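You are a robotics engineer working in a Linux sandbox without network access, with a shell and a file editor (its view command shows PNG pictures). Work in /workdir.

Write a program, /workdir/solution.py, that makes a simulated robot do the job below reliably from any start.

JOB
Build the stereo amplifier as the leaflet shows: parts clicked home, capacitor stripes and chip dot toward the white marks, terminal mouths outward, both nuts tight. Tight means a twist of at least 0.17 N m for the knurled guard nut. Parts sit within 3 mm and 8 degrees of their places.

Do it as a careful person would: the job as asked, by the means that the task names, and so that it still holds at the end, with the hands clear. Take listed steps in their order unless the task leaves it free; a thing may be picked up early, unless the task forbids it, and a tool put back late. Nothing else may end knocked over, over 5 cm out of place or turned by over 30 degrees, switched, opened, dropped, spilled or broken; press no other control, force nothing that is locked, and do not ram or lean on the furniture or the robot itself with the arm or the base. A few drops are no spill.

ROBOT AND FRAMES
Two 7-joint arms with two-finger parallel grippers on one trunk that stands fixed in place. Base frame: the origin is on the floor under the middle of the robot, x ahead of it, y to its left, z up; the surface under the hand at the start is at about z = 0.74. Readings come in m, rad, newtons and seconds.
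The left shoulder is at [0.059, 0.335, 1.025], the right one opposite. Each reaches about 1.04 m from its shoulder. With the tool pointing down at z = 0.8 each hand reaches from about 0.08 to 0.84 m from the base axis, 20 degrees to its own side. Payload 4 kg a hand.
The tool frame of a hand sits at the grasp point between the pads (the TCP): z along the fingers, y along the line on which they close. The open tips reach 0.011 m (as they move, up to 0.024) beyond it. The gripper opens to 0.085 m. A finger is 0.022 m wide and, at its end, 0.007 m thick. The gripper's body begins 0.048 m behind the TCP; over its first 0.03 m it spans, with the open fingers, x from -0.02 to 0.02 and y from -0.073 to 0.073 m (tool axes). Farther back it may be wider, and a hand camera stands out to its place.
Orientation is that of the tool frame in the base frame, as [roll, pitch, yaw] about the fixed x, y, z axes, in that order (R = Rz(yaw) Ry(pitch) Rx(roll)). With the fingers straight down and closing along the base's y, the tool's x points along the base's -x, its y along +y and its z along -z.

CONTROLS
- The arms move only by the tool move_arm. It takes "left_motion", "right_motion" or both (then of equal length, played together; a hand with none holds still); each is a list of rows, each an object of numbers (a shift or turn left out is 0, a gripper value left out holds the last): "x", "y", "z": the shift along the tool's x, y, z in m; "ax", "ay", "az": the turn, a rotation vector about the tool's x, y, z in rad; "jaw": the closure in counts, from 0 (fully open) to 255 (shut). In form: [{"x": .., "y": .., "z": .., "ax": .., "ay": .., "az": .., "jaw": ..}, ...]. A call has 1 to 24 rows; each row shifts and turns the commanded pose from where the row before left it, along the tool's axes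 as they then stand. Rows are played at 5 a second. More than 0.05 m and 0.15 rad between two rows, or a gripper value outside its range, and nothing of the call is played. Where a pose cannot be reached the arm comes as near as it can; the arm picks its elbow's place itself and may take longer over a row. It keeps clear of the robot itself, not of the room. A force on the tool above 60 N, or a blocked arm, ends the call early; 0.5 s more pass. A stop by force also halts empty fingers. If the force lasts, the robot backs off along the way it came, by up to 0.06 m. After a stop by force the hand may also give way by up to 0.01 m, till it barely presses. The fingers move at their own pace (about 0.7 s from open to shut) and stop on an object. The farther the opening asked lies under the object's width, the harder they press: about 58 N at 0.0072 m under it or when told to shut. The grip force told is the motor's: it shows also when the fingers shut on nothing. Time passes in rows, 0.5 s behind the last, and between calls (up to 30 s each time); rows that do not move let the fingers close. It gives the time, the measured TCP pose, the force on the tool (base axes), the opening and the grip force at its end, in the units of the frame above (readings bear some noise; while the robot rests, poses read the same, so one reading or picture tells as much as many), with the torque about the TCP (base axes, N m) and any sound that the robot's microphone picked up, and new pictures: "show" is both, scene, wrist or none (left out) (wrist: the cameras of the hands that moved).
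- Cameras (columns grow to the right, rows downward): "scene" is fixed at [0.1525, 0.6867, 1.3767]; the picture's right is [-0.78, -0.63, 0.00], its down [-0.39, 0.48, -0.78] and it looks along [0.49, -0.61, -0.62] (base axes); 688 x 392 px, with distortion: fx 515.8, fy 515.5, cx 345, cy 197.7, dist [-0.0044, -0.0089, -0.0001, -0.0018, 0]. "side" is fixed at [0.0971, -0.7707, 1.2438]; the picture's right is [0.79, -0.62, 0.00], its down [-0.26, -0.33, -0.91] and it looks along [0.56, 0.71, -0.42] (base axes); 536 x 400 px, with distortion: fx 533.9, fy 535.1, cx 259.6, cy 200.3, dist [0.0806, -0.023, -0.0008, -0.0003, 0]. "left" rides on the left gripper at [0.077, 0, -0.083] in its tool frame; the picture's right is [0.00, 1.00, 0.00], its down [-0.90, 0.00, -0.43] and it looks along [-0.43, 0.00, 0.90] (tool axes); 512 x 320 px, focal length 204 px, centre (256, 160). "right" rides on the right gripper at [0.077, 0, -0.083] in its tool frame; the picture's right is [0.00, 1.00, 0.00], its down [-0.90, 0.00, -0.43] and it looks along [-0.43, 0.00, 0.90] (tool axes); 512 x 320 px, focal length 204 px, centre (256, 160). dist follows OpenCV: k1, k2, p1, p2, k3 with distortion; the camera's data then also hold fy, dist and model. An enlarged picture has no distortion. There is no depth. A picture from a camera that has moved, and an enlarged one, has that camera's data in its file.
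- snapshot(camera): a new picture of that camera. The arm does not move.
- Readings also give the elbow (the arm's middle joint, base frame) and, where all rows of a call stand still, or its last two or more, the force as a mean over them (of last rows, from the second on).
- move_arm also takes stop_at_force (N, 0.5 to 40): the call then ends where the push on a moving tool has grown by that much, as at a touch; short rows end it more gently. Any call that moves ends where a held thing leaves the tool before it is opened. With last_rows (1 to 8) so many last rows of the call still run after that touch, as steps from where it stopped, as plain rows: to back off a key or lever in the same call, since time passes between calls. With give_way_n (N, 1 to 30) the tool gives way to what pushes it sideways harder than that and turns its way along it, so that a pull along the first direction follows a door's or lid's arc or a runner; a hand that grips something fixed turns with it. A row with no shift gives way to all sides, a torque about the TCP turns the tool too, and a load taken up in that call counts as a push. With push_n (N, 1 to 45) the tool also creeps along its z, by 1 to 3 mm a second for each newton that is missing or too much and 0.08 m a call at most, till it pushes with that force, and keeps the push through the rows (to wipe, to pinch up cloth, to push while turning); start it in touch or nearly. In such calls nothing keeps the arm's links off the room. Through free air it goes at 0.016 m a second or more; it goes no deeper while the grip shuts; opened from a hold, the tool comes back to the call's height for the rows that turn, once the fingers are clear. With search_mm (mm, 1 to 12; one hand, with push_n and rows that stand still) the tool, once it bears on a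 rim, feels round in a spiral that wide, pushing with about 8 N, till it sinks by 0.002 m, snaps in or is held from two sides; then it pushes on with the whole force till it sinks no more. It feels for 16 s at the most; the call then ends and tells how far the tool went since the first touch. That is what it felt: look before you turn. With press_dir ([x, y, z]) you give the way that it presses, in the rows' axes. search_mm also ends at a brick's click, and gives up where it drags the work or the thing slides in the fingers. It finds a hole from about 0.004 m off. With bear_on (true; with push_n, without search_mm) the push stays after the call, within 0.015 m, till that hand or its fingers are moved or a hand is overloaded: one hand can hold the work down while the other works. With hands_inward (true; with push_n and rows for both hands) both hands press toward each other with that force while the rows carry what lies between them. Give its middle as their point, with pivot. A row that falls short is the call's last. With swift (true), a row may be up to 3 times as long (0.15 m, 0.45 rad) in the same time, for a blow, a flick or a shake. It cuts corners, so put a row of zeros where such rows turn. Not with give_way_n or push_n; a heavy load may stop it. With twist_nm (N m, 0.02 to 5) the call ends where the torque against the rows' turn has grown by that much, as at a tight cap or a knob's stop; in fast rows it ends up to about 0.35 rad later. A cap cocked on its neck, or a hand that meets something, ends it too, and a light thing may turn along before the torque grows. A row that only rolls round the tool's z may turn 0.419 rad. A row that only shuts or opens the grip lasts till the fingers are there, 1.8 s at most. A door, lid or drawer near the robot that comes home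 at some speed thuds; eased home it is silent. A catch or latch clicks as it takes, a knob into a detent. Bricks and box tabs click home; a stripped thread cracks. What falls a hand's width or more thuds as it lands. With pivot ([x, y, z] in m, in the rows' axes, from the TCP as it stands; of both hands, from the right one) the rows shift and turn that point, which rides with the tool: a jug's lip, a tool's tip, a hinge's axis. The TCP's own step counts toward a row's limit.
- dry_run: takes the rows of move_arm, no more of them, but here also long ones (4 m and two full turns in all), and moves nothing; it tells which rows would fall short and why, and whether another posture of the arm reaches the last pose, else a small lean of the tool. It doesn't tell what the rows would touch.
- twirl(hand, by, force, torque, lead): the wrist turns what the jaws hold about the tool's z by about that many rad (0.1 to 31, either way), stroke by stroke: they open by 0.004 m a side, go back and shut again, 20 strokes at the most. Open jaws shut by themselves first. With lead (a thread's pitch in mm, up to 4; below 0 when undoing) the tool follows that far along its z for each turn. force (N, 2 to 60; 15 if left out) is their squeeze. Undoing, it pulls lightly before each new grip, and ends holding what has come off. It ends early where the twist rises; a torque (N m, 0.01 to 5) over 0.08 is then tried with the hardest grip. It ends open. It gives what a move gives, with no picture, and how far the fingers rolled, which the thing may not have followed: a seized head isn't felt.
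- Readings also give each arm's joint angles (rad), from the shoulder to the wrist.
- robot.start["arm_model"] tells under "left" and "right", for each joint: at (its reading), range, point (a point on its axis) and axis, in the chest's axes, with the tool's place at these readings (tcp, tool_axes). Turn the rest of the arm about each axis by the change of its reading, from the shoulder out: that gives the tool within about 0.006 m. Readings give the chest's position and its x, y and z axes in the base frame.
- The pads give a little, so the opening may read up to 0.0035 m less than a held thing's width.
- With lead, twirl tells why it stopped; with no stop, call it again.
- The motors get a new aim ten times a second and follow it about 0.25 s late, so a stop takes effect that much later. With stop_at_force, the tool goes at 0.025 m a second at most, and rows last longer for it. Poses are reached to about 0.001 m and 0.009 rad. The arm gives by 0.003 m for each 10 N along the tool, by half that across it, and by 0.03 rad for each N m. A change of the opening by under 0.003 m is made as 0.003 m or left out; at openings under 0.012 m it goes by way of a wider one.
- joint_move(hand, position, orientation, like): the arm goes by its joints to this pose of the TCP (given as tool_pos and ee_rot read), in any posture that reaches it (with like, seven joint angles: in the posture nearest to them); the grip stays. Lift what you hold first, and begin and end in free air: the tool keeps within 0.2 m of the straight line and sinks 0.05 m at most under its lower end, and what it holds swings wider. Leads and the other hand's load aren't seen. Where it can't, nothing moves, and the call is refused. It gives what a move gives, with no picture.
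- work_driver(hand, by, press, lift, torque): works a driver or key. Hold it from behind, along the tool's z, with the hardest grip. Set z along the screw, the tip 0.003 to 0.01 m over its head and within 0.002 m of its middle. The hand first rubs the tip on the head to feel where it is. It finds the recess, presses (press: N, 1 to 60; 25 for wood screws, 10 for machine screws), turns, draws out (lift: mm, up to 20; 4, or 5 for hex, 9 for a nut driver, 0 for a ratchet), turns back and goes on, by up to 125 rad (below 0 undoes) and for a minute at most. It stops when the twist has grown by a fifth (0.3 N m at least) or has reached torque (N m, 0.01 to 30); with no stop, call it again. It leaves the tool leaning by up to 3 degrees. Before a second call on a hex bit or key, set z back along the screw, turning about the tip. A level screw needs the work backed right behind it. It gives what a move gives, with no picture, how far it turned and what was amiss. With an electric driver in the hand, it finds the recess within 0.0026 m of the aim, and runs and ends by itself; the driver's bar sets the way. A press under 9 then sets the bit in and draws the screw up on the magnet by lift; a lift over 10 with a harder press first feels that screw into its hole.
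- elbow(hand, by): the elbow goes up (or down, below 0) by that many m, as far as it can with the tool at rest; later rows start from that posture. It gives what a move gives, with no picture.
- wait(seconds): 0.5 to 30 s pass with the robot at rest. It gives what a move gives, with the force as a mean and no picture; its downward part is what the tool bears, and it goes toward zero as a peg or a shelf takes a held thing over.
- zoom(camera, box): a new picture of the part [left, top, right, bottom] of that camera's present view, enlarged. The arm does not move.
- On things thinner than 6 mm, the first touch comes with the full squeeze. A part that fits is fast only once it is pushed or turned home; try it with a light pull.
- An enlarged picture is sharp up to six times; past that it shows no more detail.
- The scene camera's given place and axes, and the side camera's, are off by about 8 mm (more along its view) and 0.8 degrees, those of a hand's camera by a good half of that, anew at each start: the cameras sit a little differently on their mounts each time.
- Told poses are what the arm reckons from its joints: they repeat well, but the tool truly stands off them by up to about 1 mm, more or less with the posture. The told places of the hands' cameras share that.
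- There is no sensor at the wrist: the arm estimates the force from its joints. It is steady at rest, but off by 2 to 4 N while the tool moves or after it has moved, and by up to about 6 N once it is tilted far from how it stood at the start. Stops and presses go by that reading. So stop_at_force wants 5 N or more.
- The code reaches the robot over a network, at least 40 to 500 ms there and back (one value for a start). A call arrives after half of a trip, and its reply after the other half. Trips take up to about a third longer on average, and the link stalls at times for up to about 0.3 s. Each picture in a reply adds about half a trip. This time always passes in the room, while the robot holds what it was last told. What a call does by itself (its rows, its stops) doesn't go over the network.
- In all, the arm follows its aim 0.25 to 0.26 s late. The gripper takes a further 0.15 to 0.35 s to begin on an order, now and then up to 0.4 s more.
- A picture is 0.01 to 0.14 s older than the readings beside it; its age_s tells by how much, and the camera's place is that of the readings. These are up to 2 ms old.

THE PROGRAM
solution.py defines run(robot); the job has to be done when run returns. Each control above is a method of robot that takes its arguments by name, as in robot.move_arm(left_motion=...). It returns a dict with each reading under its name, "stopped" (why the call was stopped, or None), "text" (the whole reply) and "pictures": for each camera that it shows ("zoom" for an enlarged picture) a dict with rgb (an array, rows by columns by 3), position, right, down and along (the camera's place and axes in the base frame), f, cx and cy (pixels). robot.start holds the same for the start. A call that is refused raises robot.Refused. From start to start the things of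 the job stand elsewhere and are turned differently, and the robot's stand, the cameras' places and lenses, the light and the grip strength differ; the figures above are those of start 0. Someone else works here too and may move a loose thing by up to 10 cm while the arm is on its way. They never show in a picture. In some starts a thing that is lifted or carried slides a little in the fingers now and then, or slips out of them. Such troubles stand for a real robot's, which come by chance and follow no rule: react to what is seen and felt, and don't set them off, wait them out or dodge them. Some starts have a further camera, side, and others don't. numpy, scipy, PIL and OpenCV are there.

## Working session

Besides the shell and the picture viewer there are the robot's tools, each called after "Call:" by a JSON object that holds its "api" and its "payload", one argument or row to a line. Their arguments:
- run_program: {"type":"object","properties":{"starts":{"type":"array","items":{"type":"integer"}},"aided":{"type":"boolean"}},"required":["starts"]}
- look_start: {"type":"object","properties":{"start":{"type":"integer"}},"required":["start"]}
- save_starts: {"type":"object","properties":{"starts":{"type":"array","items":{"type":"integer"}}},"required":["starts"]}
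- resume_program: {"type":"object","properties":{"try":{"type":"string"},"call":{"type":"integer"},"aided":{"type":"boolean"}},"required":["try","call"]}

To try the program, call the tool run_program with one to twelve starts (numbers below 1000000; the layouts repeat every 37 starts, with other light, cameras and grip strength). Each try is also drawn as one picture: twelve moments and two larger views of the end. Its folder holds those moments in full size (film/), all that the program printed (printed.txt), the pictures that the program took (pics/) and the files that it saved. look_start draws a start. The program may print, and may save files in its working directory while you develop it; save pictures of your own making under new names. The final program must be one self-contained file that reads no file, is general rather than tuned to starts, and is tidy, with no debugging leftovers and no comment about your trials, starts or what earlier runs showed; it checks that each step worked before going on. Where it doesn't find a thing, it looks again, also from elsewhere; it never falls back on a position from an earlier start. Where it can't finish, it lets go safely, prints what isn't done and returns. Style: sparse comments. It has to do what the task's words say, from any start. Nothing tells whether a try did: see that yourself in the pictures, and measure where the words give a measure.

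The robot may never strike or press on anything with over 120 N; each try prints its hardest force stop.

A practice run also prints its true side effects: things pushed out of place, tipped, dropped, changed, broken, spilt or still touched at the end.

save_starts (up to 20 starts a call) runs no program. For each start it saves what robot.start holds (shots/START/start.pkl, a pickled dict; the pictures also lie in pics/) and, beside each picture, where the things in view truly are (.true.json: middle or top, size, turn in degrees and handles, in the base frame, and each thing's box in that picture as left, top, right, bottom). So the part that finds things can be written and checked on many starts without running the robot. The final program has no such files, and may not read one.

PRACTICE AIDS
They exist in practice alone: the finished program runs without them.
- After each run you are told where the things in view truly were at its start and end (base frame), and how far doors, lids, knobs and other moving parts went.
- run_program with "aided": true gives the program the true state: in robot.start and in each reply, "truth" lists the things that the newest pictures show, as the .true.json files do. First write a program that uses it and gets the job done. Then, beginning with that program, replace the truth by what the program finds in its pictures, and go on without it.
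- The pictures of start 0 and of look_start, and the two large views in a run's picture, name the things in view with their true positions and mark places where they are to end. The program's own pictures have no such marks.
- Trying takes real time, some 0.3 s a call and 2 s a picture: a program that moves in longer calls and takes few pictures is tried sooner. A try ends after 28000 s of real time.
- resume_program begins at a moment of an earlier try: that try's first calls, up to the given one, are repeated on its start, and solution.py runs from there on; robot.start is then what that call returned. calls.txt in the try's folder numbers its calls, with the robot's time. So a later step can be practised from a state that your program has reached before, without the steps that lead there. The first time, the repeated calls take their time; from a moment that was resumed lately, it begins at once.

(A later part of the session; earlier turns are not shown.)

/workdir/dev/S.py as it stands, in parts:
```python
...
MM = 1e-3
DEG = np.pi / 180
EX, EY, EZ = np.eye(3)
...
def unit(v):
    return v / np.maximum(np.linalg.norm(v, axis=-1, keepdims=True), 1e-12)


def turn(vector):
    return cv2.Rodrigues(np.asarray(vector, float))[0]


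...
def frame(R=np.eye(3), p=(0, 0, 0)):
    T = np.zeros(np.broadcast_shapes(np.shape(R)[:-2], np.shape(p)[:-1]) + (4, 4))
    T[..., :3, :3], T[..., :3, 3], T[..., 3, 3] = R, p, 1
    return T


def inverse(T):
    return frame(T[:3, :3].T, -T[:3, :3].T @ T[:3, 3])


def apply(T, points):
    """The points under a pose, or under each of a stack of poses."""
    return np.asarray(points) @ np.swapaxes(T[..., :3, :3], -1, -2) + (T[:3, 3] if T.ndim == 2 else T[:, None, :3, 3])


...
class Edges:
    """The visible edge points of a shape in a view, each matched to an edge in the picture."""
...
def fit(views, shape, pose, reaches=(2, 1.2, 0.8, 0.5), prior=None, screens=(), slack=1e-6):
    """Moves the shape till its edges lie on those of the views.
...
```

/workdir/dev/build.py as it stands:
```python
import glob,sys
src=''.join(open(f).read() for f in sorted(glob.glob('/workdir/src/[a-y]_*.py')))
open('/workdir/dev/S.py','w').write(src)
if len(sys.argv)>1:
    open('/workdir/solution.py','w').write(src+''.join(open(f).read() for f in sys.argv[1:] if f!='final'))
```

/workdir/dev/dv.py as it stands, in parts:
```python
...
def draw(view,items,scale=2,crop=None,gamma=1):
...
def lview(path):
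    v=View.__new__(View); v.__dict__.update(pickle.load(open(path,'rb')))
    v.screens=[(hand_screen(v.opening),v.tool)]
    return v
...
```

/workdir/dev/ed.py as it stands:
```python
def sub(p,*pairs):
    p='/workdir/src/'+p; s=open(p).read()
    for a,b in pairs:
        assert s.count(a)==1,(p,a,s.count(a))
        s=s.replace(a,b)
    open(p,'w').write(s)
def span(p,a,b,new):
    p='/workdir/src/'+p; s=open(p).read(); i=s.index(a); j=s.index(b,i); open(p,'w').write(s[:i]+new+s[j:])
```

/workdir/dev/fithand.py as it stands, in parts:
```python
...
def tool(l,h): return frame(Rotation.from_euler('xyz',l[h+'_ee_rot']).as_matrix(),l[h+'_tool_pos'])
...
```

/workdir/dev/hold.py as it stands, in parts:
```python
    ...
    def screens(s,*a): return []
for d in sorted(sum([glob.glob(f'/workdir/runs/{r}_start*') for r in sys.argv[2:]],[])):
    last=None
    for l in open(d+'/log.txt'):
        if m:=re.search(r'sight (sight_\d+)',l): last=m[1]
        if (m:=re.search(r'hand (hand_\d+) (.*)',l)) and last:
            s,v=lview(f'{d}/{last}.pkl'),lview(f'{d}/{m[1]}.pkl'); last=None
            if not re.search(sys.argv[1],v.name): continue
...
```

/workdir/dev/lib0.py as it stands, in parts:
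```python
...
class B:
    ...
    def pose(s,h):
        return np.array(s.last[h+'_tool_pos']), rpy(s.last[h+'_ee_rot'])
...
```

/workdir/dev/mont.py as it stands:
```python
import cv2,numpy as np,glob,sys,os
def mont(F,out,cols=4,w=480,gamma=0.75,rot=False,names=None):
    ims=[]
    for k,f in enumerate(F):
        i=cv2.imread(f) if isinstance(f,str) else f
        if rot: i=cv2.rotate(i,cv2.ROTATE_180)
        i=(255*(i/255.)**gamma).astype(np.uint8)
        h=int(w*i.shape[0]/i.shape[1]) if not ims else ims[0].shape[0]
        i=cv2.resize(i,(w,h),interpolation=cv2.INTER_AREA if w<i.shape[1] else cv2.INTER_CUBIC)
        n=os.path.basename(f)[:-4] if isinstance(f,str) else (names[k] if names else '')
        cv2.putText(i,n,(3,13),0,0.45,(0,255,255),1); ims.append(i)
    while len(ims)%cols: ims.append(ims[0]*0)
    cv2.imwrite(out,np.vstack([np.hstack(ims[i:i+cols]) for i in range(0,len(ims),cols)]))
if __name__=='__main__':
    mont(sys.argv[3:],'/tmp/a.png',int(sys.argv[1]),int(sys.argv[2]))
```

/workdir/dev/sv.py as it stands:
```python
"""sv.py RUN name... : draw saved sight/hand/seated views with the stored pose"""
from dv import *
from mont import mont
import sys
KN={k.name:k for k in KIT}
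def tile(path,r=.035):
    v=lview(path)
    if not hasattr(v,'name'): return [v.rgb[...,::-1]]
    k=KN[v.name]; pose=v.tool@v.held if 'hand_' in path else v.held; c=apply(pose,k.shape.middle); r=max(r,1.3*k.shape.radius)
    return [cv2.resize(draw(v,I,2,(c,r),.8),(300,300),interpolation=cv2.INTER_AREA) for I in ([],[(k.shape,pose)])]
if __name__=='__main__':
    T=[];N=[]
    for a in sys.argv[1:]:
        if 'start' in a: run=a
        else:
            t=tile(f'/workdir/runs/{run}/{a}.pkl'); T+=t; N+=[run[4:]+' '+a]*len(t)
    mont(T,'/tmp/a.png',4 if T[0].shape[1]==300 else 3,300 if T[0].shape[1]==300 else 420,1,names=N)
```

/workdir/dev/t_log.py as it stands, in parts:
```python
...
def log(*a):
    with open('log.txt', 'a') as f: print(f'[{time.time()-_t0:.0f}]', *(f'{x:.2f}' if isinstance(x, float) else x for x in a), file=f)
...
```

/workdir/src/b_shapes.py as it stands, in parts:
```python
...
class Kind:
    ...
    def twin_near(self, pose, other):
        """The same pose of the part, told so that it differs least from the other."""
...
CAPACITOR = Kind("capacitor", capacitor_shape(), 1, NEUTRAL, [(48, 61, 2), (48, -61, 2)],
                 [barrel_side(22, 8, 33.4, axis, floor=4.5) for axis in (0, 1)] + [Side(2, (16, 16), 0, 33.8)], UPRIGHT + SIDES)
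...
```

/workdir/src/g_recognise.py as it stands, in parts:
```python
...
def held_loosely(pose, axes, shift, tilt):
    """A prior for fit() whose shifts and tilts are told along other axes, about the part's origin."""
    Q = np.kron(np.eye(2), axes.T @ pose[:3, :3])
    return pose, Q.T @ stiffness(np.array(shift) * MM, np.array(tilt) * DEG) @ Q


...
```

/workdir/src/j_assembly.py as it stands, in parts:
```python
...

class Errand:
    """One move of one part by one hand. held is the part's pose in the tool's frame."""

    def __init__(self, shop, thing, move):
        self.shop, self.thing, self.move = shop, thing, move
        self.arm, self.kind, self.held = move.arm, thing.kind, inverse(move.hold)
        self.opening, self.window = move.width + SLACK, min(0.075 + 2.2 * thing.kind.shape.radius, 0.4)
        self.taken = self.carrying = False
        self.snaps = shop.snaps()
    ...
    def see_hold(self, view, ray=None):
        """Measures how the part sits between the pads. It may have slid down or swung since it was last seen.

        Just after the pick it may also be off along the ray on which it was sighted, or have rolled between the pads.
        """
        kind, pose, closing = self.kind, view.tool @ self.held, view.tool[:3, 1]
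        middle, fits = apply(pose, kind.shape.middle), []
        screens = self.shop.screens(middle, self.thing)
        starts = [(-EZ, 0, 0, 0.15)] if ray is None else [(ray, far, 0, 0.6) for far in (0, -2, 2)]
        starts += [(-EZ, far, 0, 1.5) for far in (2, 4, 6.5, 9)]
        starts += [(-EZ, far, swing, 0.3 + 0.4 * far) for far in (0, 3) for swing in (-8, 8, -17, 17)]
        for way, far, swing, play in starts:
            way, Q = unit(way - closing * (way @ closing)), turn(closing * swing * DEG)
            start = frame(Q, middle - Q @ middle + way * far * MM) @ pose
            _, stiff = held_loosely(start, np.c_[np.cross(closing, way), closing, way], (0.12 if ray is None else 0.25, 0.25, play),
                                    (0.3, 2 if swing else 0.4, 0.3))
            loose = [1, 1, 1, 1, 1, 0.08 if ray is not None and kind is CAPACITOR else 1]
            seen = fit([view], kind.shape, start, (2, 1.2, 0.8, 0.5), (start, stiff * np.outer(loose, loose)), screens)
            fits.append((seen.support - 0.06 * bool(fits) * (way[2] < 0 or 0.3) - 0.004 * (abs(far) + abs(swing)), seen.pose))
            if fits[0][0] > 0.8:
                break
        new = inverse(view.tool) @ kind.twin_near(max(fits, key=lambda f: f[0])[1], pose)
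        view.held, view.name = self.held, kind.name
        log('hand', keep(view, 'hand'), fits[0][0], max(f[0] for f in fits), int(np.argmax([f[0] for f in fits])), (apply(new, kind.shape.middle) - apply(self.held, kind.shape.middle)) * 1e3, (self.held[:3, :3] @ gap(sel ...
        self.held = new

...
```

```bash
cd /workdir/dev; python3 - <<'E'
from ed import *
span('j_assembly.py','''        starts = [(-EZ, 0, 0, 0.15)] if ray is None''','''            if fits[0][0] > 0.8:''','''        starts = [(-EZ, 0, 0)] if ray is None else [(ray, far, 0) for far in (0, -2, 2)]
        starts += [(-EZ, 0, swing) for swing in (-8, 8, -17, 17)]
        starts += itertools.product([turn(closing * a * DEG) @ -EZ for a in range(-50, 51, 25)], (2.5, 5, 7.5, 10), (0, -12, 12))
        loose = [1, 1, 1, 1, 1, 0.08 if ray is not None and kind is CAPACITOR else 1]
        for way, far, swing in starts:
            if way is ray:
                play, odds = (0.25, 0.25, 0.6), 0.013 * abs(far)
            else:
                play, odds = (0.12 + 0.08 * far, 0.25, 0.15 + min(0.4 * far, 1.3)), 0.06 * bool(fits) + 0.004 * (far + abs(swing))
            way, Q = unit(way - closing * (way @ closing)), turn(closing * swing * DEG)
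            start = frame(Q, middle - Q @ middle + way * far * MM) @ pose
            _, stiff = held_loosely(start, np.c_[np.cross(closing, way), closing, way], play, (0.3, 2 if swing else 0.4, 0.3))
            seen = fit([view], kind.shape, start, (2, 1.2, 0.8, 0.5), (start, stiff * np.outer(loose, loose)), screens)
            fits.append((seen.support - odds, seen.pose))
''')
E
sed -n '/def see_hold/,/def carry/p' ../src/j_assembly.py; python3 build.py; cat > q.py <<'E'
from rl import *
import sv,re,S,sys,time
S.log=lambda *a:OUT.append(a); S.keep=lambda *a:''
class Sh:
    def screens(s,*a): return []
for d in sorted(sum([glob.glob(f'/workdir/runs/{r}_start*') for r in sys.argv[1:]],[])):
    last=None; L=open(d+'/log.txt').read().split('\n')
    for i,l in enumerate(L):
        if m:=re.search(r'sight (sight_\d+)',l): last=m[1]
        if (m:=re.search(r'hand (hand_\d+) (\S+) (\S+) (\d+) \[(.*?)\] (\S+)',l)):
            first=last; last=None
            if float(m[2])>.8: continue
            v=lview(f'{d}/{m[1]}.pkl'); e=Errand.__new__(Errand); e.kind=sv.KN[v.name]; e.held=h=v.held; e.shop=Sh(); e.thing=None; e.arm=v; OUT=[]
            ray=None
            if first: s=lview(f'{d}/{first}.pkl'); ray=s.pose[:3,3]-apply(s.held,e.kind.shape.middle)
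            e.see_hold(v,ray); o=OUT[0]; old=np.array(m[5].split(),float)
            if np.linalg.norm(o[5]-old)>1.2 or abs(o[6]-float(m[6]))>3:
                nxt=[re.sub(r' +',' ',x[x.find(']')+2:])[:34] for x in L[i+1:i+14] if re.search(r'\] (put|touch|TROUBLE|searched|pushed) ',x)][:2]
                print(d[-7:],m[1][5:],v.name[:5].ljust(5),'F' if first else ' ',m[2],m[3],old,m[6],'-> %.2f %.2f'%o[2:4],o[4],o[5],'%.0f'%o[6],'world',v.tool[:3,:3]@(o[5]-old),nxt,flush=True)
E
python3 q.py 018 > /tmp/o1 & python3 q.py 016 > /tmp/o2; wait; cat /tmp/o1 /tmp/o2 | sed 's/  */ /g'
```

```text
    def see_hold(self, view, ray=None):
        """Measures how the part sits between the pads. It may have slid down or swung since it was last seen.

        Just after the pick it may also be off along the ray on which it was sighted, or have rolled between the pads.
        """
        kind, pose, closing = self.kind, view.tool @ self.held, view.tool[:3, 1]
        middle, fits = apply(pose, kind.shape.middle), []
        screens = self.shop.screens(middle, self.thing)
        starts = [(-EZ, 0, 0)] if ray is None else [(ray, far, 0) for far in (0, -2, 2)]
        starts += [(-EZ, 0, swing) for swing in (-8, 8, -17, 17)]
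        starts += itertools.product([turn(closing * a * DEG) @ -EZ for a in range(-50, 51, 25)], (2.5, 5, 7.5, 10), (0, -12, 12))
        loose = [1, 1, 1, 1, 1, 0.08 if ray is not None and kind is CAPACITOR else 1]
        for way, far, swing in starts:
            if way is ray:
                play, odds = (0.25, 0.25, 0.6), 0.013 * abs(far)
            else:
                play, odds = (0.12 + 0.08 * far, 0.25, 0.15 + min(0.4 * far, 1.3)), 0.06 * bool(fits) + 0.004 * (far + abs(swing))
            way, Q = unit(way - closing * (way @ closing)), turn(closing * swing * DEG)
            start = frame(Q, middle - Q @ middle + way * far * MM) @ pose
            _, stiff = held_loosely(start, np.c_[np.cross(closing, way), closing, way], play, (0.3, 2 if swing else 0.4, 0.3))
            seen = fit([view], kind.shape, start, (2, 1.2, 0.8, 0.5), (start, stiff * np.outer(loose, loose)), screens)
            fits.append((seen.support - odds, seen.pose))
            if fits[0][0] > 0.8:
                break
        new = inverse(view.tool) @ kind.twin_near(max(fits, key=lambda f: f[0])[1], pose)
        view.held, view.name = self.held, kind.name
        log('hand', keep(view, 'hand'), fits[0][0], max(f[0] for f in fits), int(np.argmax([f[0] for f in fits])), (apply(new, kind.shape.middle) - apply(self.held, kind.shape.middle)) * 1e3, (self.held[:3, :3] @ gap(self.held, new)[3:] / DEG)[1], self.arm.opening * 1e3)
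        self.held = new

    def carry(self, pose, height):
_start1 039 nut F 0.65 0.69 [-1.7 0.1 0.7] 0.55 -> 0.65 0.70 7 [-2.9 0.1 2.2] 0 world [ 0.8 -0.9 -1.5] ['touch [-0.4 0.5 11.7] rim 12.20 [ ', 'searched True [ 1.2 -2. 4.3]']
start10 028 sleev 0.56 0.59 [ 0.2 0. -1.2] -0.00 -> 0.56 0.60 17 [-0.5 0. -0.2] 0 world [-0.5 -0.3 -1.1] ['touch [0.5 0.3 0.8] rim 59.00 [-0.', 'pushed False [0.5 0.3 0.8]']
start11 002 relay 0.76 0.78 [ 0.5 -0. -0.9] 3.16 -> 0.76 0.76 0 [ 0.1 0. -0. ] -0 world [ 0. -0.4 -0.9] ['touch [-0.2 0.1 2.5] rim 3.80 [0.1', 'pushed False [-0.3 0. 2.4]']
start11 018 choke 0.60 0.78 [-0.3 -0. -0.4] -4.46 -> 0.60 0.83 17 [-2.3 0.1 2.4] -0 world [-0.1 0.4 -3.4] ['touch [0.3 0.2 1.9] rim 3.80 [ 0.5', 'pushed False [0.1 0.3 1.8]']
start11 032 sleev 0.65 0.65 [ 0.1 -0. 0. ] -0.10 -> 0.65 0.70 12 [-7.1 0.4 2.2] -13 world [ 0.3 -6. -4.6] ['touch [-0. 0.1 45.1] rim 59.00 [-1', 'searched True [-2.1 0.5 -1.1]']
start13 004 fuse 0.71 0.71 [ 0.1 -0.1 0.1] 0.02 -> 0.71 0.73 5 [-0.6 -0.2 1.6] 0 world [ 1.6 -0.1 -0.4] ['touch [ 0.2 -0.4 5.5] rim 9.25 [1.', 'pushed False [ 0.2 -0.3 5.8]']
start14 002 relay 0.69 0.70 [ 1.3 -0.1 -2.2] 2.18 -> 0.69 0.69 0 [-0.2 -0. -0.2] 1 world [ 0.1 -1.5 -2. ] ['touch [-0.7 0.3 4.7] rim 3.80 [ 1.', 'searched True [-2.1 0.8 3.9]']
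start14 021 capac 0.61 0.65 [-1.4 -0. 1.2] -1.08 -> 0.61 0.65 41 [-1.8 -0. 2.4] 0 world [-0.5 -0.6 -0.9] ['put [ 1. -0.5 0.1] [ 1.5 0.9 -0.2]']
start14 037 sleev 0.58 0.58 [0. 0.1 0. ] 0.21 -> 0.58 0.61 51 [ 0.7 -0.7 7.8] -17 world [ 2.5 2.4 -7. ] ['touch [ 1.5 -0.2 2.7] rim 59.00 [5', 'searched True [ 1.4 -0. 2.6]']
_start2 018 choke F 0.78 0.81 [-0.3 0. -0.8] 3.47 -> 0.78 0.78 3 [-1. -0.4 0.1] 2 world [ 0.8 -0.1 -0.8] ['touch [-0.1 0.5 2.3] rim 3.80 [-1.', 'pushed False [0. 0.5 2.2]']
_start2 026 capac F 0.59 0.59 [ 0. 0.3 -1.7] 0.51 -> 0.59 0.73 7 [-1.1 0.4 -0.7] -0 world [-0.6 -0.9 -1. ] ['touch [-1. -0.7 1.6] rim 3.80 [-0.', 'pushed True [-1.2 -1. 0.4]']
_start2 029 capac 0.63 0.63 [ 0.5 -0.4 0.5] 0.01 -> 0.63 0.69 20 [-3.1 0.3 6.5] 0 world [ 2.3 3. -6. ] ['put [ 1. -0.6 3.4] [-1. -1.7 -2.1]']
_start2 047 tone 0.47 0.47 [0.2 0.1 0.3] -0.20 -> 0.47 0.61 8 [-7.1 0.2 8.6] 0 world [ 0.1 -7.2 -8.3] ['TROUBLE Blocked the right hand did', 'TROUBLE Blocked the right hand did']
_start2 048 tone 0.58 0.58 [ 0. -0.2 0.1] 0.05 -> 0.58 0.77 8 [-7.3 0. 8.2] 0 world [-5.4 4.8 -8.1] ['put [1.1 2. 8.5] [-0.6 0.1 0. ]', "TROUBLE Gone the tone knob isn't w"]
start29 018 choke F 0.75 0.77 [-0.1 0.5 -1.2] -0.36 -> 0.75 0.77 1 [-1.2 0.4 0.5] -0 world [ 0.4 0.8 -1.9] ['touch [-0.6 -0.3 2.4] rim 3.80 [-0', 'pushed True [-0.2 -0.2 1.2]']
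start29 034 sleev 0.71 0.71 [ 0.1 -0. 0.1] 0.03 -> 0.71 0.80 9 [-7.9 -0.4 2.4] -14 world [-0.4 -6.7 -5. ] ['touch [-0. 0.1 0.5] rim 59.00 [ 0.', 'pushed False [-0. 0.1 0.5]']
_start4 016 choke 0.59 0.61 [ 0.8 0.1 -0.9] 3.34 -> 0.59 0.59 0 [-0. 0.2 -0. ] 0 world [ 0.1 -0.8 -0.9] ['touch [0.9 0.4 1.5] rim 3.80 [-1.2', 'pushed False [0.8 0.3 1.4]']
_start4 020 capac 0.55 0.55 [-0.2 -0.1 -0.1] -0.06 -> 0.55 0.60 41 [-1.8 0. 2.7] 0 world [-1.2 -1.1 -2.8] ['put [0.3 0.7 1.9] [-2.5 -1.4 1.2]']
_start5 002 relay 0.73 0.73 [0.1 0.3 0.1] -0.26 -> 0.73 0.78 31 [ 1.5 -0. -2.4] 3 world [-0.3 1.4 2.5] ['touch [0.1 0.3 1.1] rim 3.80 [ 0.4', 'pushed True [ 0.6 0.3 -0.2]']
_start5 029 capac 0.65 0.65 [ 0. -0.2 0. ] 0.28 -> 0.65 0.66 5 [-1.7 -0.1 1.5] -1 world [ 0. -1.4 -1.8] ['touch [ 0.2 -0.2 2.4] rim 3.80 [0.', 'pushed True [0.1 0.3 0.7]']
_start9 003 relay F 0.72 0.81 [-1.6 -0.3 1.6] -0.64 -> 0.72 0.85 48 [-3.5 -0.1 8.4] 14 world [-3.2 2.4 -5.9] ['TROUBLE Gone the part slipped out ']
_start9 024 choke 0.74 0.74 [0.3 0.1 0.2] -1.05 -> 0.74 0.76 17 [-0.9 -0. 2.3] -1 world [ 0.1 0.4 -2.4] ['touch [ 0.8 -0.1 3.9] rim 3.80 [1.', 'searched True [0.6 1. 3. ]']
_start9 030 capac 0.65 0.65 [ 0.2 -0.4 0.3] 0.03 -> 0.65 0.65 32 [-3.1 -0.3 4.3] -0 world [-0.5 -0.5 -5.2] ['put [ 0.8 -0.9 0.7] [0.1 1.4 1.4]']
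_start9 035 sleev F 0.46 0.53 [-1.6 -0.3 6.3] 11.19 -> 0.46 0.61 57 [ 1.8 -0.3 1.5] 10 world [ 0.9 -2.2 5.4] ['touch [-0.6 -2.1 6.3] rim 59.00 [ ', 'searched True [ 0.1 -2.4 -4. ]']
_start9 036 sleev 0.60 0.60 [0.1 0.1 0.1] 0.06 -> 0.60 0.62 63 [4.8 0.2 5. ] -17 world [ 0.1 5.4 -4.2] ['touch [-0.6 -2.1 6.3] rim 59.00 [ ', 'searched True [ 0.1 -2.4 -4. ]']
start12 002 relay 0.72 0.72 [-0.1 0. -0.1] 0.54 -> 0.72 0.72 22 [-1.2 0.2 1.7] 3 world [ 0.2 -1.1 -1.8] ['touch [-0.5 0.1 2.3] rim 3.80 [-1.', 'pushed True [-1. -0. 1.1]']
start12 027 sleev F 0.74 0.74 [ 0.3 -0. 0.2] -0.56 -> 0.74 0.74 1 [-0.7 -0.2 1.8] 0 world [ 0.5 0.9 -1.6] ['touch [0.6 0.1 0.6] rim 59.00 [ 1.', 'pushed False [0.6 0.1 0.6]']
start12 031 nut F 0.55 0.65 [ 0.3 -0.3 3. ] 3.37 -> 0.65 0.68 57 [ 1.7 -0.3 1.1] 6 world [ 0.9 -0.6 2.1] ['put [-0.3 0.9 -1.2] [ 0.8 -1. 0.5]']
start12 036 nut 0.69 0.69 [ 0.1 -0.1 0.1] -0.32 -> 0.70 0.74 29 [-1.8 -0. 2.7] -0 world [-0.1 0.3 -3.2] ['put [0.1 2.1 1.7] [ 1.2 -2. 1.1]']
start12 037 nut F 0.73 0.73 [-0.2 -0.1 -0.1] 0.34 -> 0.74 0.75 1 [-1.4 -0.1 1.4] 0 world [ 1.1 -0.5 -1.5] ['touch [-0.5 -0.1 5.6] rim 12.20 [ ', 'pushed False [-0.5 -0.1 5.6]']
start12 039 volum F 0.68 0.68 [-0.5 -0.1 0.1] 1.03 -> 0.35 0.79 7 [-2.1 -0. -0.3] -1 world [-1.4 0.7 0.4] ['touch [-0.3 0.2 7.8] rim 10.50 [-0', 'pushed True [-0.7 0.4 -0.8]']
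start12 040 volum 0.56 0.56 [-0.1 0.1 -0.1] 0.03 -> 0.53 0.63 5 [-1.2 0. -0.7] -1 world [-0.1 -1.1 0.7] ['touch [-0.3 0.2 7.8] rim 10.50 [-0', 'pushed True [-0.7 0.4 -0.8]']
start18 012 termi 0.74 0.74 [-0.1 -0. 0. ] -0.20 -> 0.74 0.75 46 [-3.3 -0. 7. ] 11 world [-0. 3.3 -7. ] ['touch [-0.9 0.2 3.4] rim 3.80 [-1.', 'searched False [-3.3 -1.5 3. ]']
start18 013 termi 0.50 0.53 [ 1.5 -0.3 -0.7] 6.70 -> 0.50 0.75 58 [-0.9 -0.2 4.7] 14 world [ 0.1 2.7 -5.3] ['touch [ 0. -0.2 6.5] rim 3.80 [-0.', 'searched True [-1.5 -1. 3.9]']
start18 016 choke F 0.77 0.79 [0.4 0. 0.1] 3.23 -> 0.78 0.78 24 [-0.4 -0. 1.2] 3 world [ 0.6 0.5 -1.1] ['touch [-0.5 -0.4 2.4] rim 3.80 [-1', 'pushed True [-0.7 -0.2 0.6]']
start18 029 sleev 0.54 0.58 [-2.8 0. 3.1] 2.19 -> 0.55 0.55 0 [-0.1 -0. -0.1] -0 world [1.8 1. 3.7] ['touch [-0.2 0.1 56.4] rim 59.00 [1', 'searched True [-4.7 -1.3 -2.5]']
start18 030 sleev F 0.55 0.55 [-0.9 -0.3 -0.5] -1.34 -> 0.56 0.70 2 [ 0.3 -0.2 -3.2] -1 world [ 0.4 -0.6 2.8] ['touch [-0.5 0.4 54.1] rim 59.00 [-', 'searched True [-1.3 2. 43.8]']
start18 031 sleev 0.46 0.47 [ 1.6 -0.1 3.3] -10.40 -> 0.46 0.51 17 [-0. -0.1 -1. ] 1 world [-1.2 2.1 4. ] ['touch [-0.5 0.4 54.1] rim 59.00 [-', 'searched True [-1.3 2. 43.8]']
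start18 036 nut F 0.68 0.68 [-1. -0. -1.3] 0.80 -> 0.69 0.71 1 [-1.8 -0.1 -0.3] 1 world [-0.2 0.8 -1. ] ['put [-0.6 -0.8 0.8] [1.4 0.4 1.2]']
start18 040 nut F 0.59 0.59 [-0.6 0.1 -0.6] 0.58 -> 0.62 0.65 7 [-2.7 0.1 2. ] 0 world [-1.8 -1.2 -2.6] ['touch [-0.4 0.6 6.7] rim 12.20 [1.', 'pushed False [-0.4 0.6 6.7]']
start18 041 nut 0.72 0.72 [-0.1 0.2 0. ] 0.38 -> 0.72 0.74 5 [-1.8 0.1 2.1] -0 world [-0.2 -1.7 -2.1] ['touch [-0.4 0.6 6.7] rim 12.20 [1.', 'pushed False [-0.4 0.6 6.7]']
start18 042 volum F 0.61 0.61 [-0.6 -0.1 0.1] 1.49 -> 0.73 0.74 7 [-2.9 -0. 0.6] -0 world [-2. -1.3 -0.6] ['touch [ 0.3 -0.2 11.3] rim 10.50 [', 'searched True [-1.6 2.1 1.5]']
start18 043 volum 0.57 0.57 [-0.1 0.1 0. ] 0.40 -> 0.57 0.65 5 [-2. 0. 0.2] -1 world [-0.1 -1.9 -0.2] ['touch [ 0.3 -0.2 11.3] rim 10.50 [', 'searched True [-1.6 2.1 1.5]']
start18 047 tone 0.63 0.63 [-0. -0.1 0.1] 0.06 -> 0.63 0.63 17 [-1.6 -0. 1.9] -0 world [ 0.1 -0.9 -2.2] ['touch [-0.7 0.3 11. ] rim 10.50 [1', 'searched True [-1.4 0.2 2.5]']
start20 017 capac F 0.71 0.71 [-0.1 0.1 0.4] 0.09 -> 0.78 0.78 0 [-0.9 0. 1.7] -0 world [ 0.3 1.3 -0.7] ['put [-0.8 1. 1.9] [ 0.3 -2. 4.4]']
start20 019 capac F 0.73 0.73 [-0.1 0. 0.6] 0.01 -> 0.80 0.80 0 [-0.7 0.1 1.7] 0 world [ 0.4 0.5 -1. ] ['touch [-0.1 -0. 1.8] rim 3.80 [0.3', 'pushed True [-0.5 -0.2 0.4]']
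start20 021 capac F 0.69 0.69 [0.1 0. 0.3] 0.15 -> 0.80 0.80 0 [-1.2 -0. 1.8] 0 world [-1. 1.6 -0.6] ['put [-0.5 1.2 0.8] [ 0.5 -0.6 4.4]']
start20 036 nut 0.59 0.59 [-0.1 0.1 0. ] 0.33 -> 0.59 0.60 17 [-1.3 0.1 1.8] 0 world [-0. -1.2 -1.8] ['touch [-0.5 -0.3 5.7] rim 12.20 [-', 'pushed False [-0.5 -0.3 5.7]']
start20 039 volum F 0.61 0.61 [-0.3 0.1 0.9] 1.69 -> 0.79 0.79 0 [-1.3 0.1 0. ] 1 world [-1. 0.2 0.9] ['touch [-0.1 0.6 8.9] rim 10.50 [0.', 'searched True [-0.1 0.6 0.9]']
start20 040 volum 0.59 0.59 [-0.1 0. -0.1] 0.12 -> 0.58 0.64 8 [-1.3 -0.1 -0.3] -1 world [-0.1 -1.2 0.2] ['touch [-0.1 0.6 8.9] rim 10.50 [0.', 'searched True [-0.1 0.6 0.9]']
start24 002 relay 0.68 0.68 [-0.1 0.2 -0.1] 0.54 -> 0.68 0.71 8 [ 0.6 0.1 -1.7] 0 world [-0.1 0.7 1.6] ['touch [-0.7 0.5 3.3] rim 3.80 [-1.', 'searched True [-2. 0.2 2.4]']
start24 010 termi 0.77 0.77 [-0. 0. 0.] 0.18 -> 0.77 0.80 17 [-1.4 -0. 1.6] -0 world [-1.3 -0.6 -1.6] ['put [0.5 0.3 2.6] [ 0.1 -1.7 2.5]']
start24 016 termi 0.71 0.71 [0. 0. 0.] -0.08 -> 0.71 0.72 5 [-1. 0. 1.5] -0 world [-0. 1.8 -0.5] ['touch [ 0.3 -0.2 2.3] rim 3.80 [ 1', 'pushed True [-0.1 -0.2 0.7]']
start24 021 capac F 0.60 0.60 [ 0.2 -0.1 0.4] 0.32 -> 0.67 0.69 1 [-1.5 -0. 2.3] 0 world [ 1.8 -1.8 -0.4] ['put [ 0.4 -0.1 -0.5] [-1. 1.7 0.6]']
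start24 037 sleev F 0.40 0.51 [-2.4 0.1 5.6] -5.92 -> 0.42 0.64 35 [-1.5 0.4 7.7] -11 world [ 1.5 -0.4 -1.6] ['touch [-1.3 0.4 41.1] rim 59.00 [-', 'searched True [-2.8 0.1 40.3]']
start24 043 nut F 0.62 0.62 [-0.8 -0. -0.9] 0.55 -> 0.68 0.72 7 [-2.8 -0. 1.4] 0 world [-1.3 1. -2.6] ['put [-0.2 0.3 1.8] [-0.5 -4.6 5. ]']
start24 045 nut F 0.72 0.72 [0. 0. 0.4] 0.19 -> 0.75 0.76 1 [-1. 0. 1.9] 0 world [-0.5 0.8 -1.5] ['touch [ 0.2 -0.3 5.2] rim 12.20 [-', 'pushed False [ 0.2 -0.3 5.2]']
start24 049 volum F 0.64 0.64 [-0.5 0.2 0.8] 1.21 -> 0.82 0.82 0 [-0.6 -0. -0.4] 0 world [-0.4 0.1 1.2] ['touch [-0.3 0.9 -0.4] rim 10.50 [-', 'pushed False [-0.5 0.8 -0.3]']
start28 012 termi 0.79 0.79 [-0.1 -0.1 0. ] 0.09 -> 0.79 0.80 29 [-1.7 0.1 2.2] -0 world [ 0.2 0.6 -2.7] ['touch [-0.9 0.8 3.2] rim 3.80 [-1.', 'searched False [-3. -0.4 3.4]']
start28 013 termi 0.65 0.65 [0.2 0.1 0.1] -0.25 -> 0.65 0.79 49 [-1.6 0.4 6.3] 13 world [ 0.3 3.6 -5.3] ['touch [-0.1 -0.5 4.8] rim 3.80 [-0', 'searched True [-1.3 -1.2 2.3]']
start28 018 capac F 0.72 0.72 [-0. 0. 0.5] -0.04 -> 0.78 0.78 0 [-0.9 0. 1.4] -0 world [-1. -0.8 -0.4] ['put [ 1.4 -1.3 0.8] [-0.8 -3.8 -0.']
start28 038 nut F 0.69 0.69 [ 0.5 -0.2 0.8] -0.10 -> 0.73 0.73 1 [-0.8 0. 2.6] 0 world [ 0.9 -1.1 -1.7] ['touch [ 0.4 0. 11.5] rim 12.20 [2.', 'searched True [-2.2 0. 3.9]']
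start28 040 volum F 0.71 0.71 [ 0.1 -0.3 1.4] 1.00 -> 0.89 0.89 0 [-0.4 -0.2 0.1] 0 world [-0.3 -0.4 1.3] ['touch [0.1 1.3 9.1] rim 10.50 [ 1.', 'searched True [-1.3 0.9 -0.3]']
start28 041 volum 0.67 0.67 [-0. -0.1 0. ] 0.04 -> 0.72 0.77 17 [-0.2 0.1 -1.6] -1 world [ 0.2 -0.2 1.6] ['touch [0.1 1.3 9.1] rim 10.50 [ 1.', 'searched True [-1.3 0.9 -0.3]']
start32 020 capac 0.59 0.59 [-0.2 -0. 0. ] -0.22 -> 0.59 0.61 41 [-2.1 -0.1 2.9] -0 world [-1. -1.3 -3.1] ['put [ 0.7 -0.3 1.4] [-0.6 0.8 5.4]']
start32 027 sleev F 0.70 0.70 [-0.8 -0.2 -0.8] 0.96 -> 0.73 0.75 7 [-2.8 -0.3 1.5] 0 world [-0.1 2. -2.3] ['touch [-0.3 0.1 0.1] rim 59.00 [-0', 'pushed False [-0.3 0.1 0.1]']
start32 028 sleev 0.63 0.63 [-0. 0. -0.] 0.04 -> 0.63 0.66 5 [-1.9 -0.1 2. ] -0 world [-0. -2. -1.9] ['touch [-0.3 0.1 0.1] rim 59.00 [-0', 'pushed False [-0.3 0.1 0.1]']
start32 031 nut F 0.65 0.65 [-0.6 -0.1 -0.7] 0.54 -> 0.67 0.69 1 [-1.6 -0.1 0.6] 0 world [ 0.4 0.9 -1.3] ['touch [-0.3 0.1 11.3] rim 12.20 [-', 'searched True [-1.4 -0.8 3.9]']
start32 033 nut F 0.73 0.73 [-0.6 -0. -0.7] 0.44 -> 0.73 0.74 1 [-1.4 -0.1 0.3] 0 world [-0.7 -0.3 -1. ] ['touch [-0.7 -0.4 3.8] rim 12.20 [-', 'pushed False [-0.7 -0.4 3.8]']
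_start7 011 termi F 0.24 0.82 [-1.1 -0. -0.5] 8.44 -> 0.24 0.83 31 [-1.7 0. -1.5] -0 world [0.4 1. 0.4] ['touch [-0.8 2.1 2.2] rim 3.80 [1.5', 'pushed False [-0.8 1.8 2.2]']
_start7 017 capac F 0.60 0.60 [ 0.2 -0. 0.5] -0.17 -> 0.72 0.72 0 [-1.1 -0. 1.8] -0 world [ 0.2 -1.8 -0.2] ['put [ 0.4 -1.3 -0.7] [ 1. -1.2 1.8']
_start7 018 capac 0.47 0.56 [-2.1 0.1 2.5] -1.48 -> 0.47 0.60 32 [-4.4 0.2 5.2] -1 world [-0.6 -0.1 -3.5] ['put [ 0.4 -1.3 -0.7] [ 1. -1.2 1.8']
_start7 021 capac F 0.61 0.61 [0.3 0.2 0.6] 0.69 -> 0.62 0.64 1 [-1.1 0. 2.4] 1 world [ 0.7 2.1 -0.5] ['put [-1.3 0.4 -1.6] [-1.1 0. 5. ]']
_start7 022 capac 0.51 0.55 [-2. -0.1 2.5] -1.72 -> 0.52 0.55 32 [-3.8 -0. 4.5] -2 world [-0.3 -0. -2.7] ['put [-1.3 0.4 -1.6] [-1.1 0. 5. ]', 'touch [-0.2 0.8 0.2] rim 3.80 [-1.']
_start7 033 nut F 0.33 0.47 [-0.8 0.3 -0.9] 10.71 -> 0.32 0.70 7 [-4. 0. 1.4] 0 world [-2.8 0.5 -2.8] ['put [1.1 2.1 1.7] [0.8 0.9 0.3]']
_start7 034 nut 0.51 0.62 [-0.5 -0.1 -0.3] -4.47 -> 0.52 0.69 6 [-2.3 -0.3 1.3] -8 world [ 0.7 -1.6 -1.6] ['put [1.1 2.1 1.7] [0.8 0.9 0.3]']
_start7 037 nut F 0.65 0.65 [-0.9 -0.2 -1. ] 0.71 -> 0.68 0.74 7 [-3.3 -0. 1.8] 0 world [-2.1 -1.3 -2.8] ['touch [-0. 0.6 12.3] rim 12.20 [1.', 'searched True [-2. 0.2 5.9]']
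_start7 038 nut 0.62 0.62 [-0.1 -0.1 -0. ] 0.37 -> 0.62 0.66 8 [-2.4 0.2 2.7] -0 world [-0.9 -2.2 -2.7] ['touch [-0. 0.6 12.3] rim 12.20 [1.', 'searched True [-2. 0.2 5.9]']
_start7 039 volum F 0.70 0.70 [-0.1 0.1 0.6] 0.79 -> 0.81 0.81 0 [-0.8 0. -0.7] -0 world [0.4 0.6 1.3] ['touch [-0.5 0.5 9.6] rim 10.50 [ 0', 'searched True [-1.3 0. 0.8]']
_start7 040 volum 0.57 0.57 [-0. -0.2 -0. ] -0.03 -> 0.60 0.66 5 [-1.2 -0.1 -0.5] -1 world [ 0.1 -1.2 0.5] ['touch [-0.5 0.5 9.6] rim 10.50 [ 0', 'searched True [-1.3 0. 0.8]']
_start7 041 tone F 0.66 0.66 [-1.1 -0.1 -1.5] 1.24 -> 0.47 0.66 10 [-2.7 -0. 0.1] 0 world [-1.3 -0.4 -1.8] ['touch [-1.1 0.2 9.7] rim 10.50 [ 0', 'searched True [-1.5 -1. 1.5]']
```

```bash
cd /workdir/dev; cat > q.py <<'E'
from rl import *
import sv,re,S,sys,time
S.log=lambda *a:OUT.append(a); S.keep=lambda *a:''
class Sh:
    def screens(s,*a): return []
T=[];N=[]
for d,n in (('018_start29',33),('018_start29',34),('018_start11',31),('018_start11',32),('018_start14',36),('018_start14',37),('018_start9',29),('018_start9',30)):
    v=lview(f'/workdir/runs/{d}/hand_{n:03d}.pkl'); e=Errand.__new__(Errand); e.kind=k=sv.KN[v.name]; e.held=h=v.held; e.shop=Sh(); e.thing=None; e.arm=v; OUT=[]
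    e.see_hold(v); c=apply(v.tool@h,k.shape.middle)
    T+=[cv2.resize(draw(v,[(k.shape,v.tool@p)],2,(c,.028),.8),(300,300),interpolation=cv2.INTER_AREA) for p in (h,e.held)]; N+=[f'{d[4:]} {n} old','new']
mont(T,'/tmp/a.png',4,300,1,names=N)
E
python3 q.py
```

```text
(no output)
```

View /tmp/a.png

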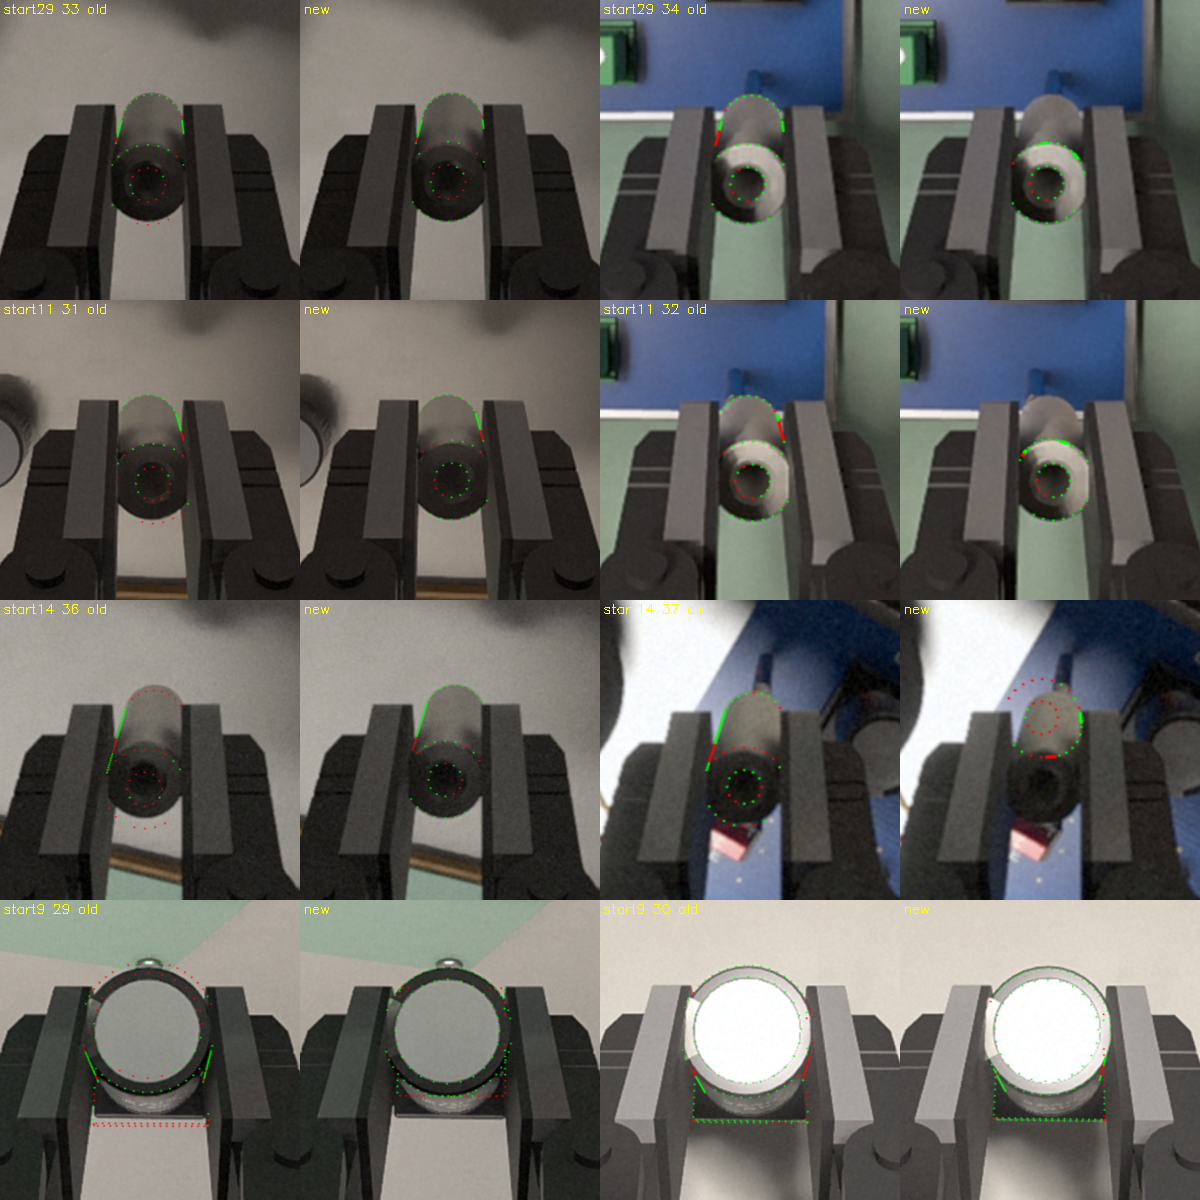

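```bash
cd /workdir/dev; python3 - <<'E'
from ed import *
span('j_assembly.py','''    def see_hold(self''','''        view.held, view.name = self.held, kind.name''','''    def see_hold(self, view, ray=None):
        """Measures how the part sits between the pads. It may have slid or swung since it was last seen.

        Just after the pick it may also be off along the ray on which it was sighted, or have rolled between the pads.
        """
        kind, pose, closing = self.kind, view.tool @ self.held, view.tool[:3, 1]
        middle, fits = apply(pose, kind.shape.middle), []
        screens = self.shop.screens(middle, self.thing)
        loose = [1, 1, 1, 1, 1, 0.08 if ray is not None and kind is CAPACITOR else 1]
        count = max(len(Edges(view, kind.shape, pose, MM, screens).points), 20)
        for way, far, swing, play, doubt in shifts_in_hand(closing, ray):
            way, Q = unit(way - closing * (way @ closing)), turn(closing * swing * DEG)
            start = frame(Q, middle - Q @ middle + way * far * MM) @ pose
            _, stiff = held_loosely(start, np.c_[np.cross(closing, way), closing, way], play, (0.3, 2 if swing else 0.4, 0.3))
            seen = fit([view], kind.shape, start, (2, 1.2, 0.8, 0.5), (start, stiff * np.outer(loose, loose)), screens)
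            fits.append((seen.support * min(len(seen.matches[0][0].points) / count + 0.05, 1) - doubt, seen.pose))
            if fits[0][0] > 0.8:
                break
        new = inverse(view.tool) @ kind.twin_near(max(fits, key=lambda f: f[0])[1], pose)
''')
sub('j_assembly.py',('''class Errand:''','''def shifts_in_hand(closing, ray):
    """How a held part may have moved: which way, how many mm, by how many degrees, with what play, and how unlikely."""
    if ray is None:
        yield -EZ, 0, 0, (0.12, 0.25, 0.15), 0
    else:
        yield from ((ray, far, 0, (0.25, 0.25, 0.6), 0.013 * abs(far)) for far in (0, -2, 2))
    slides = itertools.product((0, -25, 25, -50, 50), (2, 4, 6.5, 9.5), (0, -12, 12))
    for aside, far, swing in [*((0, 0, swing) for swing in (-8, 8, -17, 17)), *slides]:
        yield (turn(closing * aside * DEG) @ -EZ, far, swing, (0.15 + 0.06 * far, 0.25, min(0.3 + 0.4 * far, 1.4)),
               0.06 + 0.004 * (far + abs(swing)) + 0.01 * np.sqrt(abs(aside)))


class Errand:'''))
E
python3 build.py; cat > q.py <<'E'
from rl import *
import sv,re,S,sys,time
S.log=lambda *a:OUT.append(a); S.keep=lambda *a:''
class Sh:
    def screens(s,*a): return []
for d in sorted(sum([glob.glob(f'/workdir/runs/{r}_start*') for r in sys.argv[1:]],[])):
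    last=None; L=open(d+'/log.txt').read().split('\n')
    for i,l in enumerate(L):
        if m:=re.search(r'sight (sight_\d+)',l): last=m[1]
        if (m:=re.search(r'hand (hand_\d+) (\S+) (\S+) (\d+) \[(.*?)\] (\S+)',l)):
            first=last; last=None
            if float(m[2])>.8 or (first and '016' in d): continue
            v=lview(f'{d}/{m[1]}.pkl'); e=Errand.__new__(Errand); e.kind=sv.KN[v.name]; e.held=h=v.held; e.shop=Sh(); e.thing=None; e.arm=v; OUT=[]
            ray=None
            if first: s=lview(f'{d}/{first}.pkl'); ray=s.pose[:3,3]-apply(s.held,e.kind.shape.middle)
            e.see_hold(v,ray); o=OUT[0]; old=np.array(m[5].split(),float)
            if np.linalg.norm(o[5]-old)>1.8 or abs(o[6]-float(m[6]))>4:
                nxt=[re.sub(r' +',' ',x[x.find(']')+2:])[:26] for x in L[i+1:i+14] if re.search(r'\] (put|touch|TROUBLE|searched|pushed) ',x)][:2]
                print(d[-7:],m[1][5:],v.name[:5].ljust(5),'F' if first else ' ',m[2],m[3],old,m[6],'-> %.2f %.2f'%o[2:4],o[5],'%.0f'%o[6],'dz %.1f'%(v.tool[2,:3]@(o[5]-old)),*nxt,flush=True)
E
python3 q.py 018 > /tmp/o1 & python3 q.py 016 > /tmp/o2; wait; cat /tmp/o1 /tmp/o2 | sed 's/  */ /g'
```

```text
start11 018 choke 0.60 0.78 [-0.3 -0. -0.4] -4.46 -> 0.60 0.82 [-2.5 0.2 2.7] -0 dz -3.8 touch [0.3 0.2 1.9] rim 3. pushed False [0.1 0.3 1.8]
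start14 002 relay 0.69 0.70 [ 1.3 -0.1 -2.2] 2.18 -> 0.69 0.69 [-0.2 -0. -0.2] 1 dz -2.0 touch [-0.7 0.3 4.7] rim 3 searched True [-2.1 0.8 3.
_start2 047 tone 0.47 0.47 [0.2 0.1 0.3] -0.20 -> 0.47 0.54 [-7.2 0.2 8.7] 0 dz -8.5 TROUBLE Blocked the right TROUBLE Blocked the right 
_start2 048 tone 0.58 0.58 [ 0. -0.2 0.1] 0.05 -> 0.58 0.70 [-7.1 -0. 7.9] 0 dz -7.9 put [1.1 2. 8.5] [-0.6 0.1 TROUBLE Gone the tone knob
start29 018 choke F 0.75 0.77 [-0.1 0.5 -1.2] -0.36 -> 0.60 0.61 [-1.2 0.4 0.5] -0 dz -1.9 touch [-0.6 -0.3 2.4] rim pushed True [-0.2 -0.2 1.2
start29 034 sleev 0.71 0.71 [ 0.1 -0. 0.1] 0.03 -> 0.71 0.73 [-8.5 -0.1 2.8] -15 dz -5.5 touch [-0. 0.1 0.5] rim 59 pushed False [-0. 0.1 0.5]
_start5 002 relay 0.73 0.73 [0.1 0.3 0.1] -0.26 -> 0.73 0.77 [ 1.5 -0. -2.5] 3 dz 2.6 touch [0.1 0.3 1.1] rim 3. pushed True [ 0.6 0.3 -0.2
_start6 002 relay 0.73 0.74 [-0.4 -0. -0.3] -4.49 -> 0.73 0.73 [-0.1 0. -0. ] 0 dz -0.1 touch [0.3 0. 2.3] rim 3.8 pushed False [0.2 0.2 2.1]
_start9 024 choke 0.74 0.74 [0.3 0.1 0.2] -1.05 -> 0.74 0.75 [-1. -0. 2.6] -1 dz -2.7 touch [ 0.8 -0.1 3.9] rim searched True [0.6 1. 3. ]
_start9 035 sleev F 0.46 0.53 [-1.6 -0.3 6.3] 11.19 -> 0.46 0.59 [-0.1 -0.4 4.2] 11 dz 2.3 touch [-0.6 -2.1 6.3] rim searched True [ 0.1 -2.4 -
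start12 036 nut 0.69 0.69 [ 0.1 -0.1 0.1] -0.32 -> 0.66 0.74 [-1.7 -0. 2.5] -0 dz -3.0 put [0.1 2.1 1.7] [ 1.2 -2
start18 013 termi 0.50 0.53 [ 1.5 -0.3 -0.7] 6.70 -> 0.50 0.50 [-0. -0.5 0. ] -0 dz -1.6 touch [ 0. -0.2 6.5] rim 3 searched True [-1.5 -1. 3.
start18 029 sleev 0.54 0.58 [-2.8 0. 3.1] 2.19 -> 0.55 0.55 [-0.1 -0. -0.1] -0 dz 3.7 touch [-0.2 0.1 56.4] rim searched True [-4.7 -1.3 -
start18 031 sleev 0.46 0.47 [ 1.6 -0.1 3.3] -10.40 -> 0.46 0.50 [ 3.6 -0.1 6. ] -18 dz -2.3 touch [-0.5 0.4 54.1] rim searched True [-1.3 2. 43.
start18 043 volum 0.57 0.57 [-0.1 0.1 0. ] 0.40 -> 0.57 0.58 [-2. 0. 0.2] -1 dz -0.1 touch [ 0.3 -0.2 11.3] rim searched True [-1.6 2.1 1.
start28 012 termi 0.79 0.79 [-0.1 -0.1 0. ] 0.09 -> 0.79 0.80 [-1.6 0.1 2.1] -0 dz -2.5 touch [-0.9 0.8 3.2] rim 3 searched False [-3. -0.4 3
start28 013 termi 0.65 0.65 [0.2 0.1 0.1] -0.25 -> 0.65 0.65 [ 0.7 -0. 0.6] 5 dz 0.1 touch [-0.1 -0.5 4.8] rim searched True [-1.3 -1.2 2
start28 041 volum 0.67 0.67 [-0. -0.1 0. ] 0.04 -> 0.72 0.78 [-0.2 0. -1.8] -1 dz 1.8 touch [0.1 1.3 9.1] rim 10 searched True [-1.3 0.9 -0
_start7 018 capac 0.47 0.56 [-2.1 0.1 2.5] -1.48 -> 0.47 0.61 [-4.3 0.2 5. ] -1 dz -3.3 put [ 0.4 -1.3 -0.7] [ 1. 
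_start7 022 capac 0.51 0.55 [-2. -0.1 2.5] -1.72 -> 0.52 0.55 [-3.7 -0. 4.3] -2 dz -2.5 put [-1.3 0.4 -1.6] [-1.1 touch [-0.2 0.8 0.2] rim 3
```

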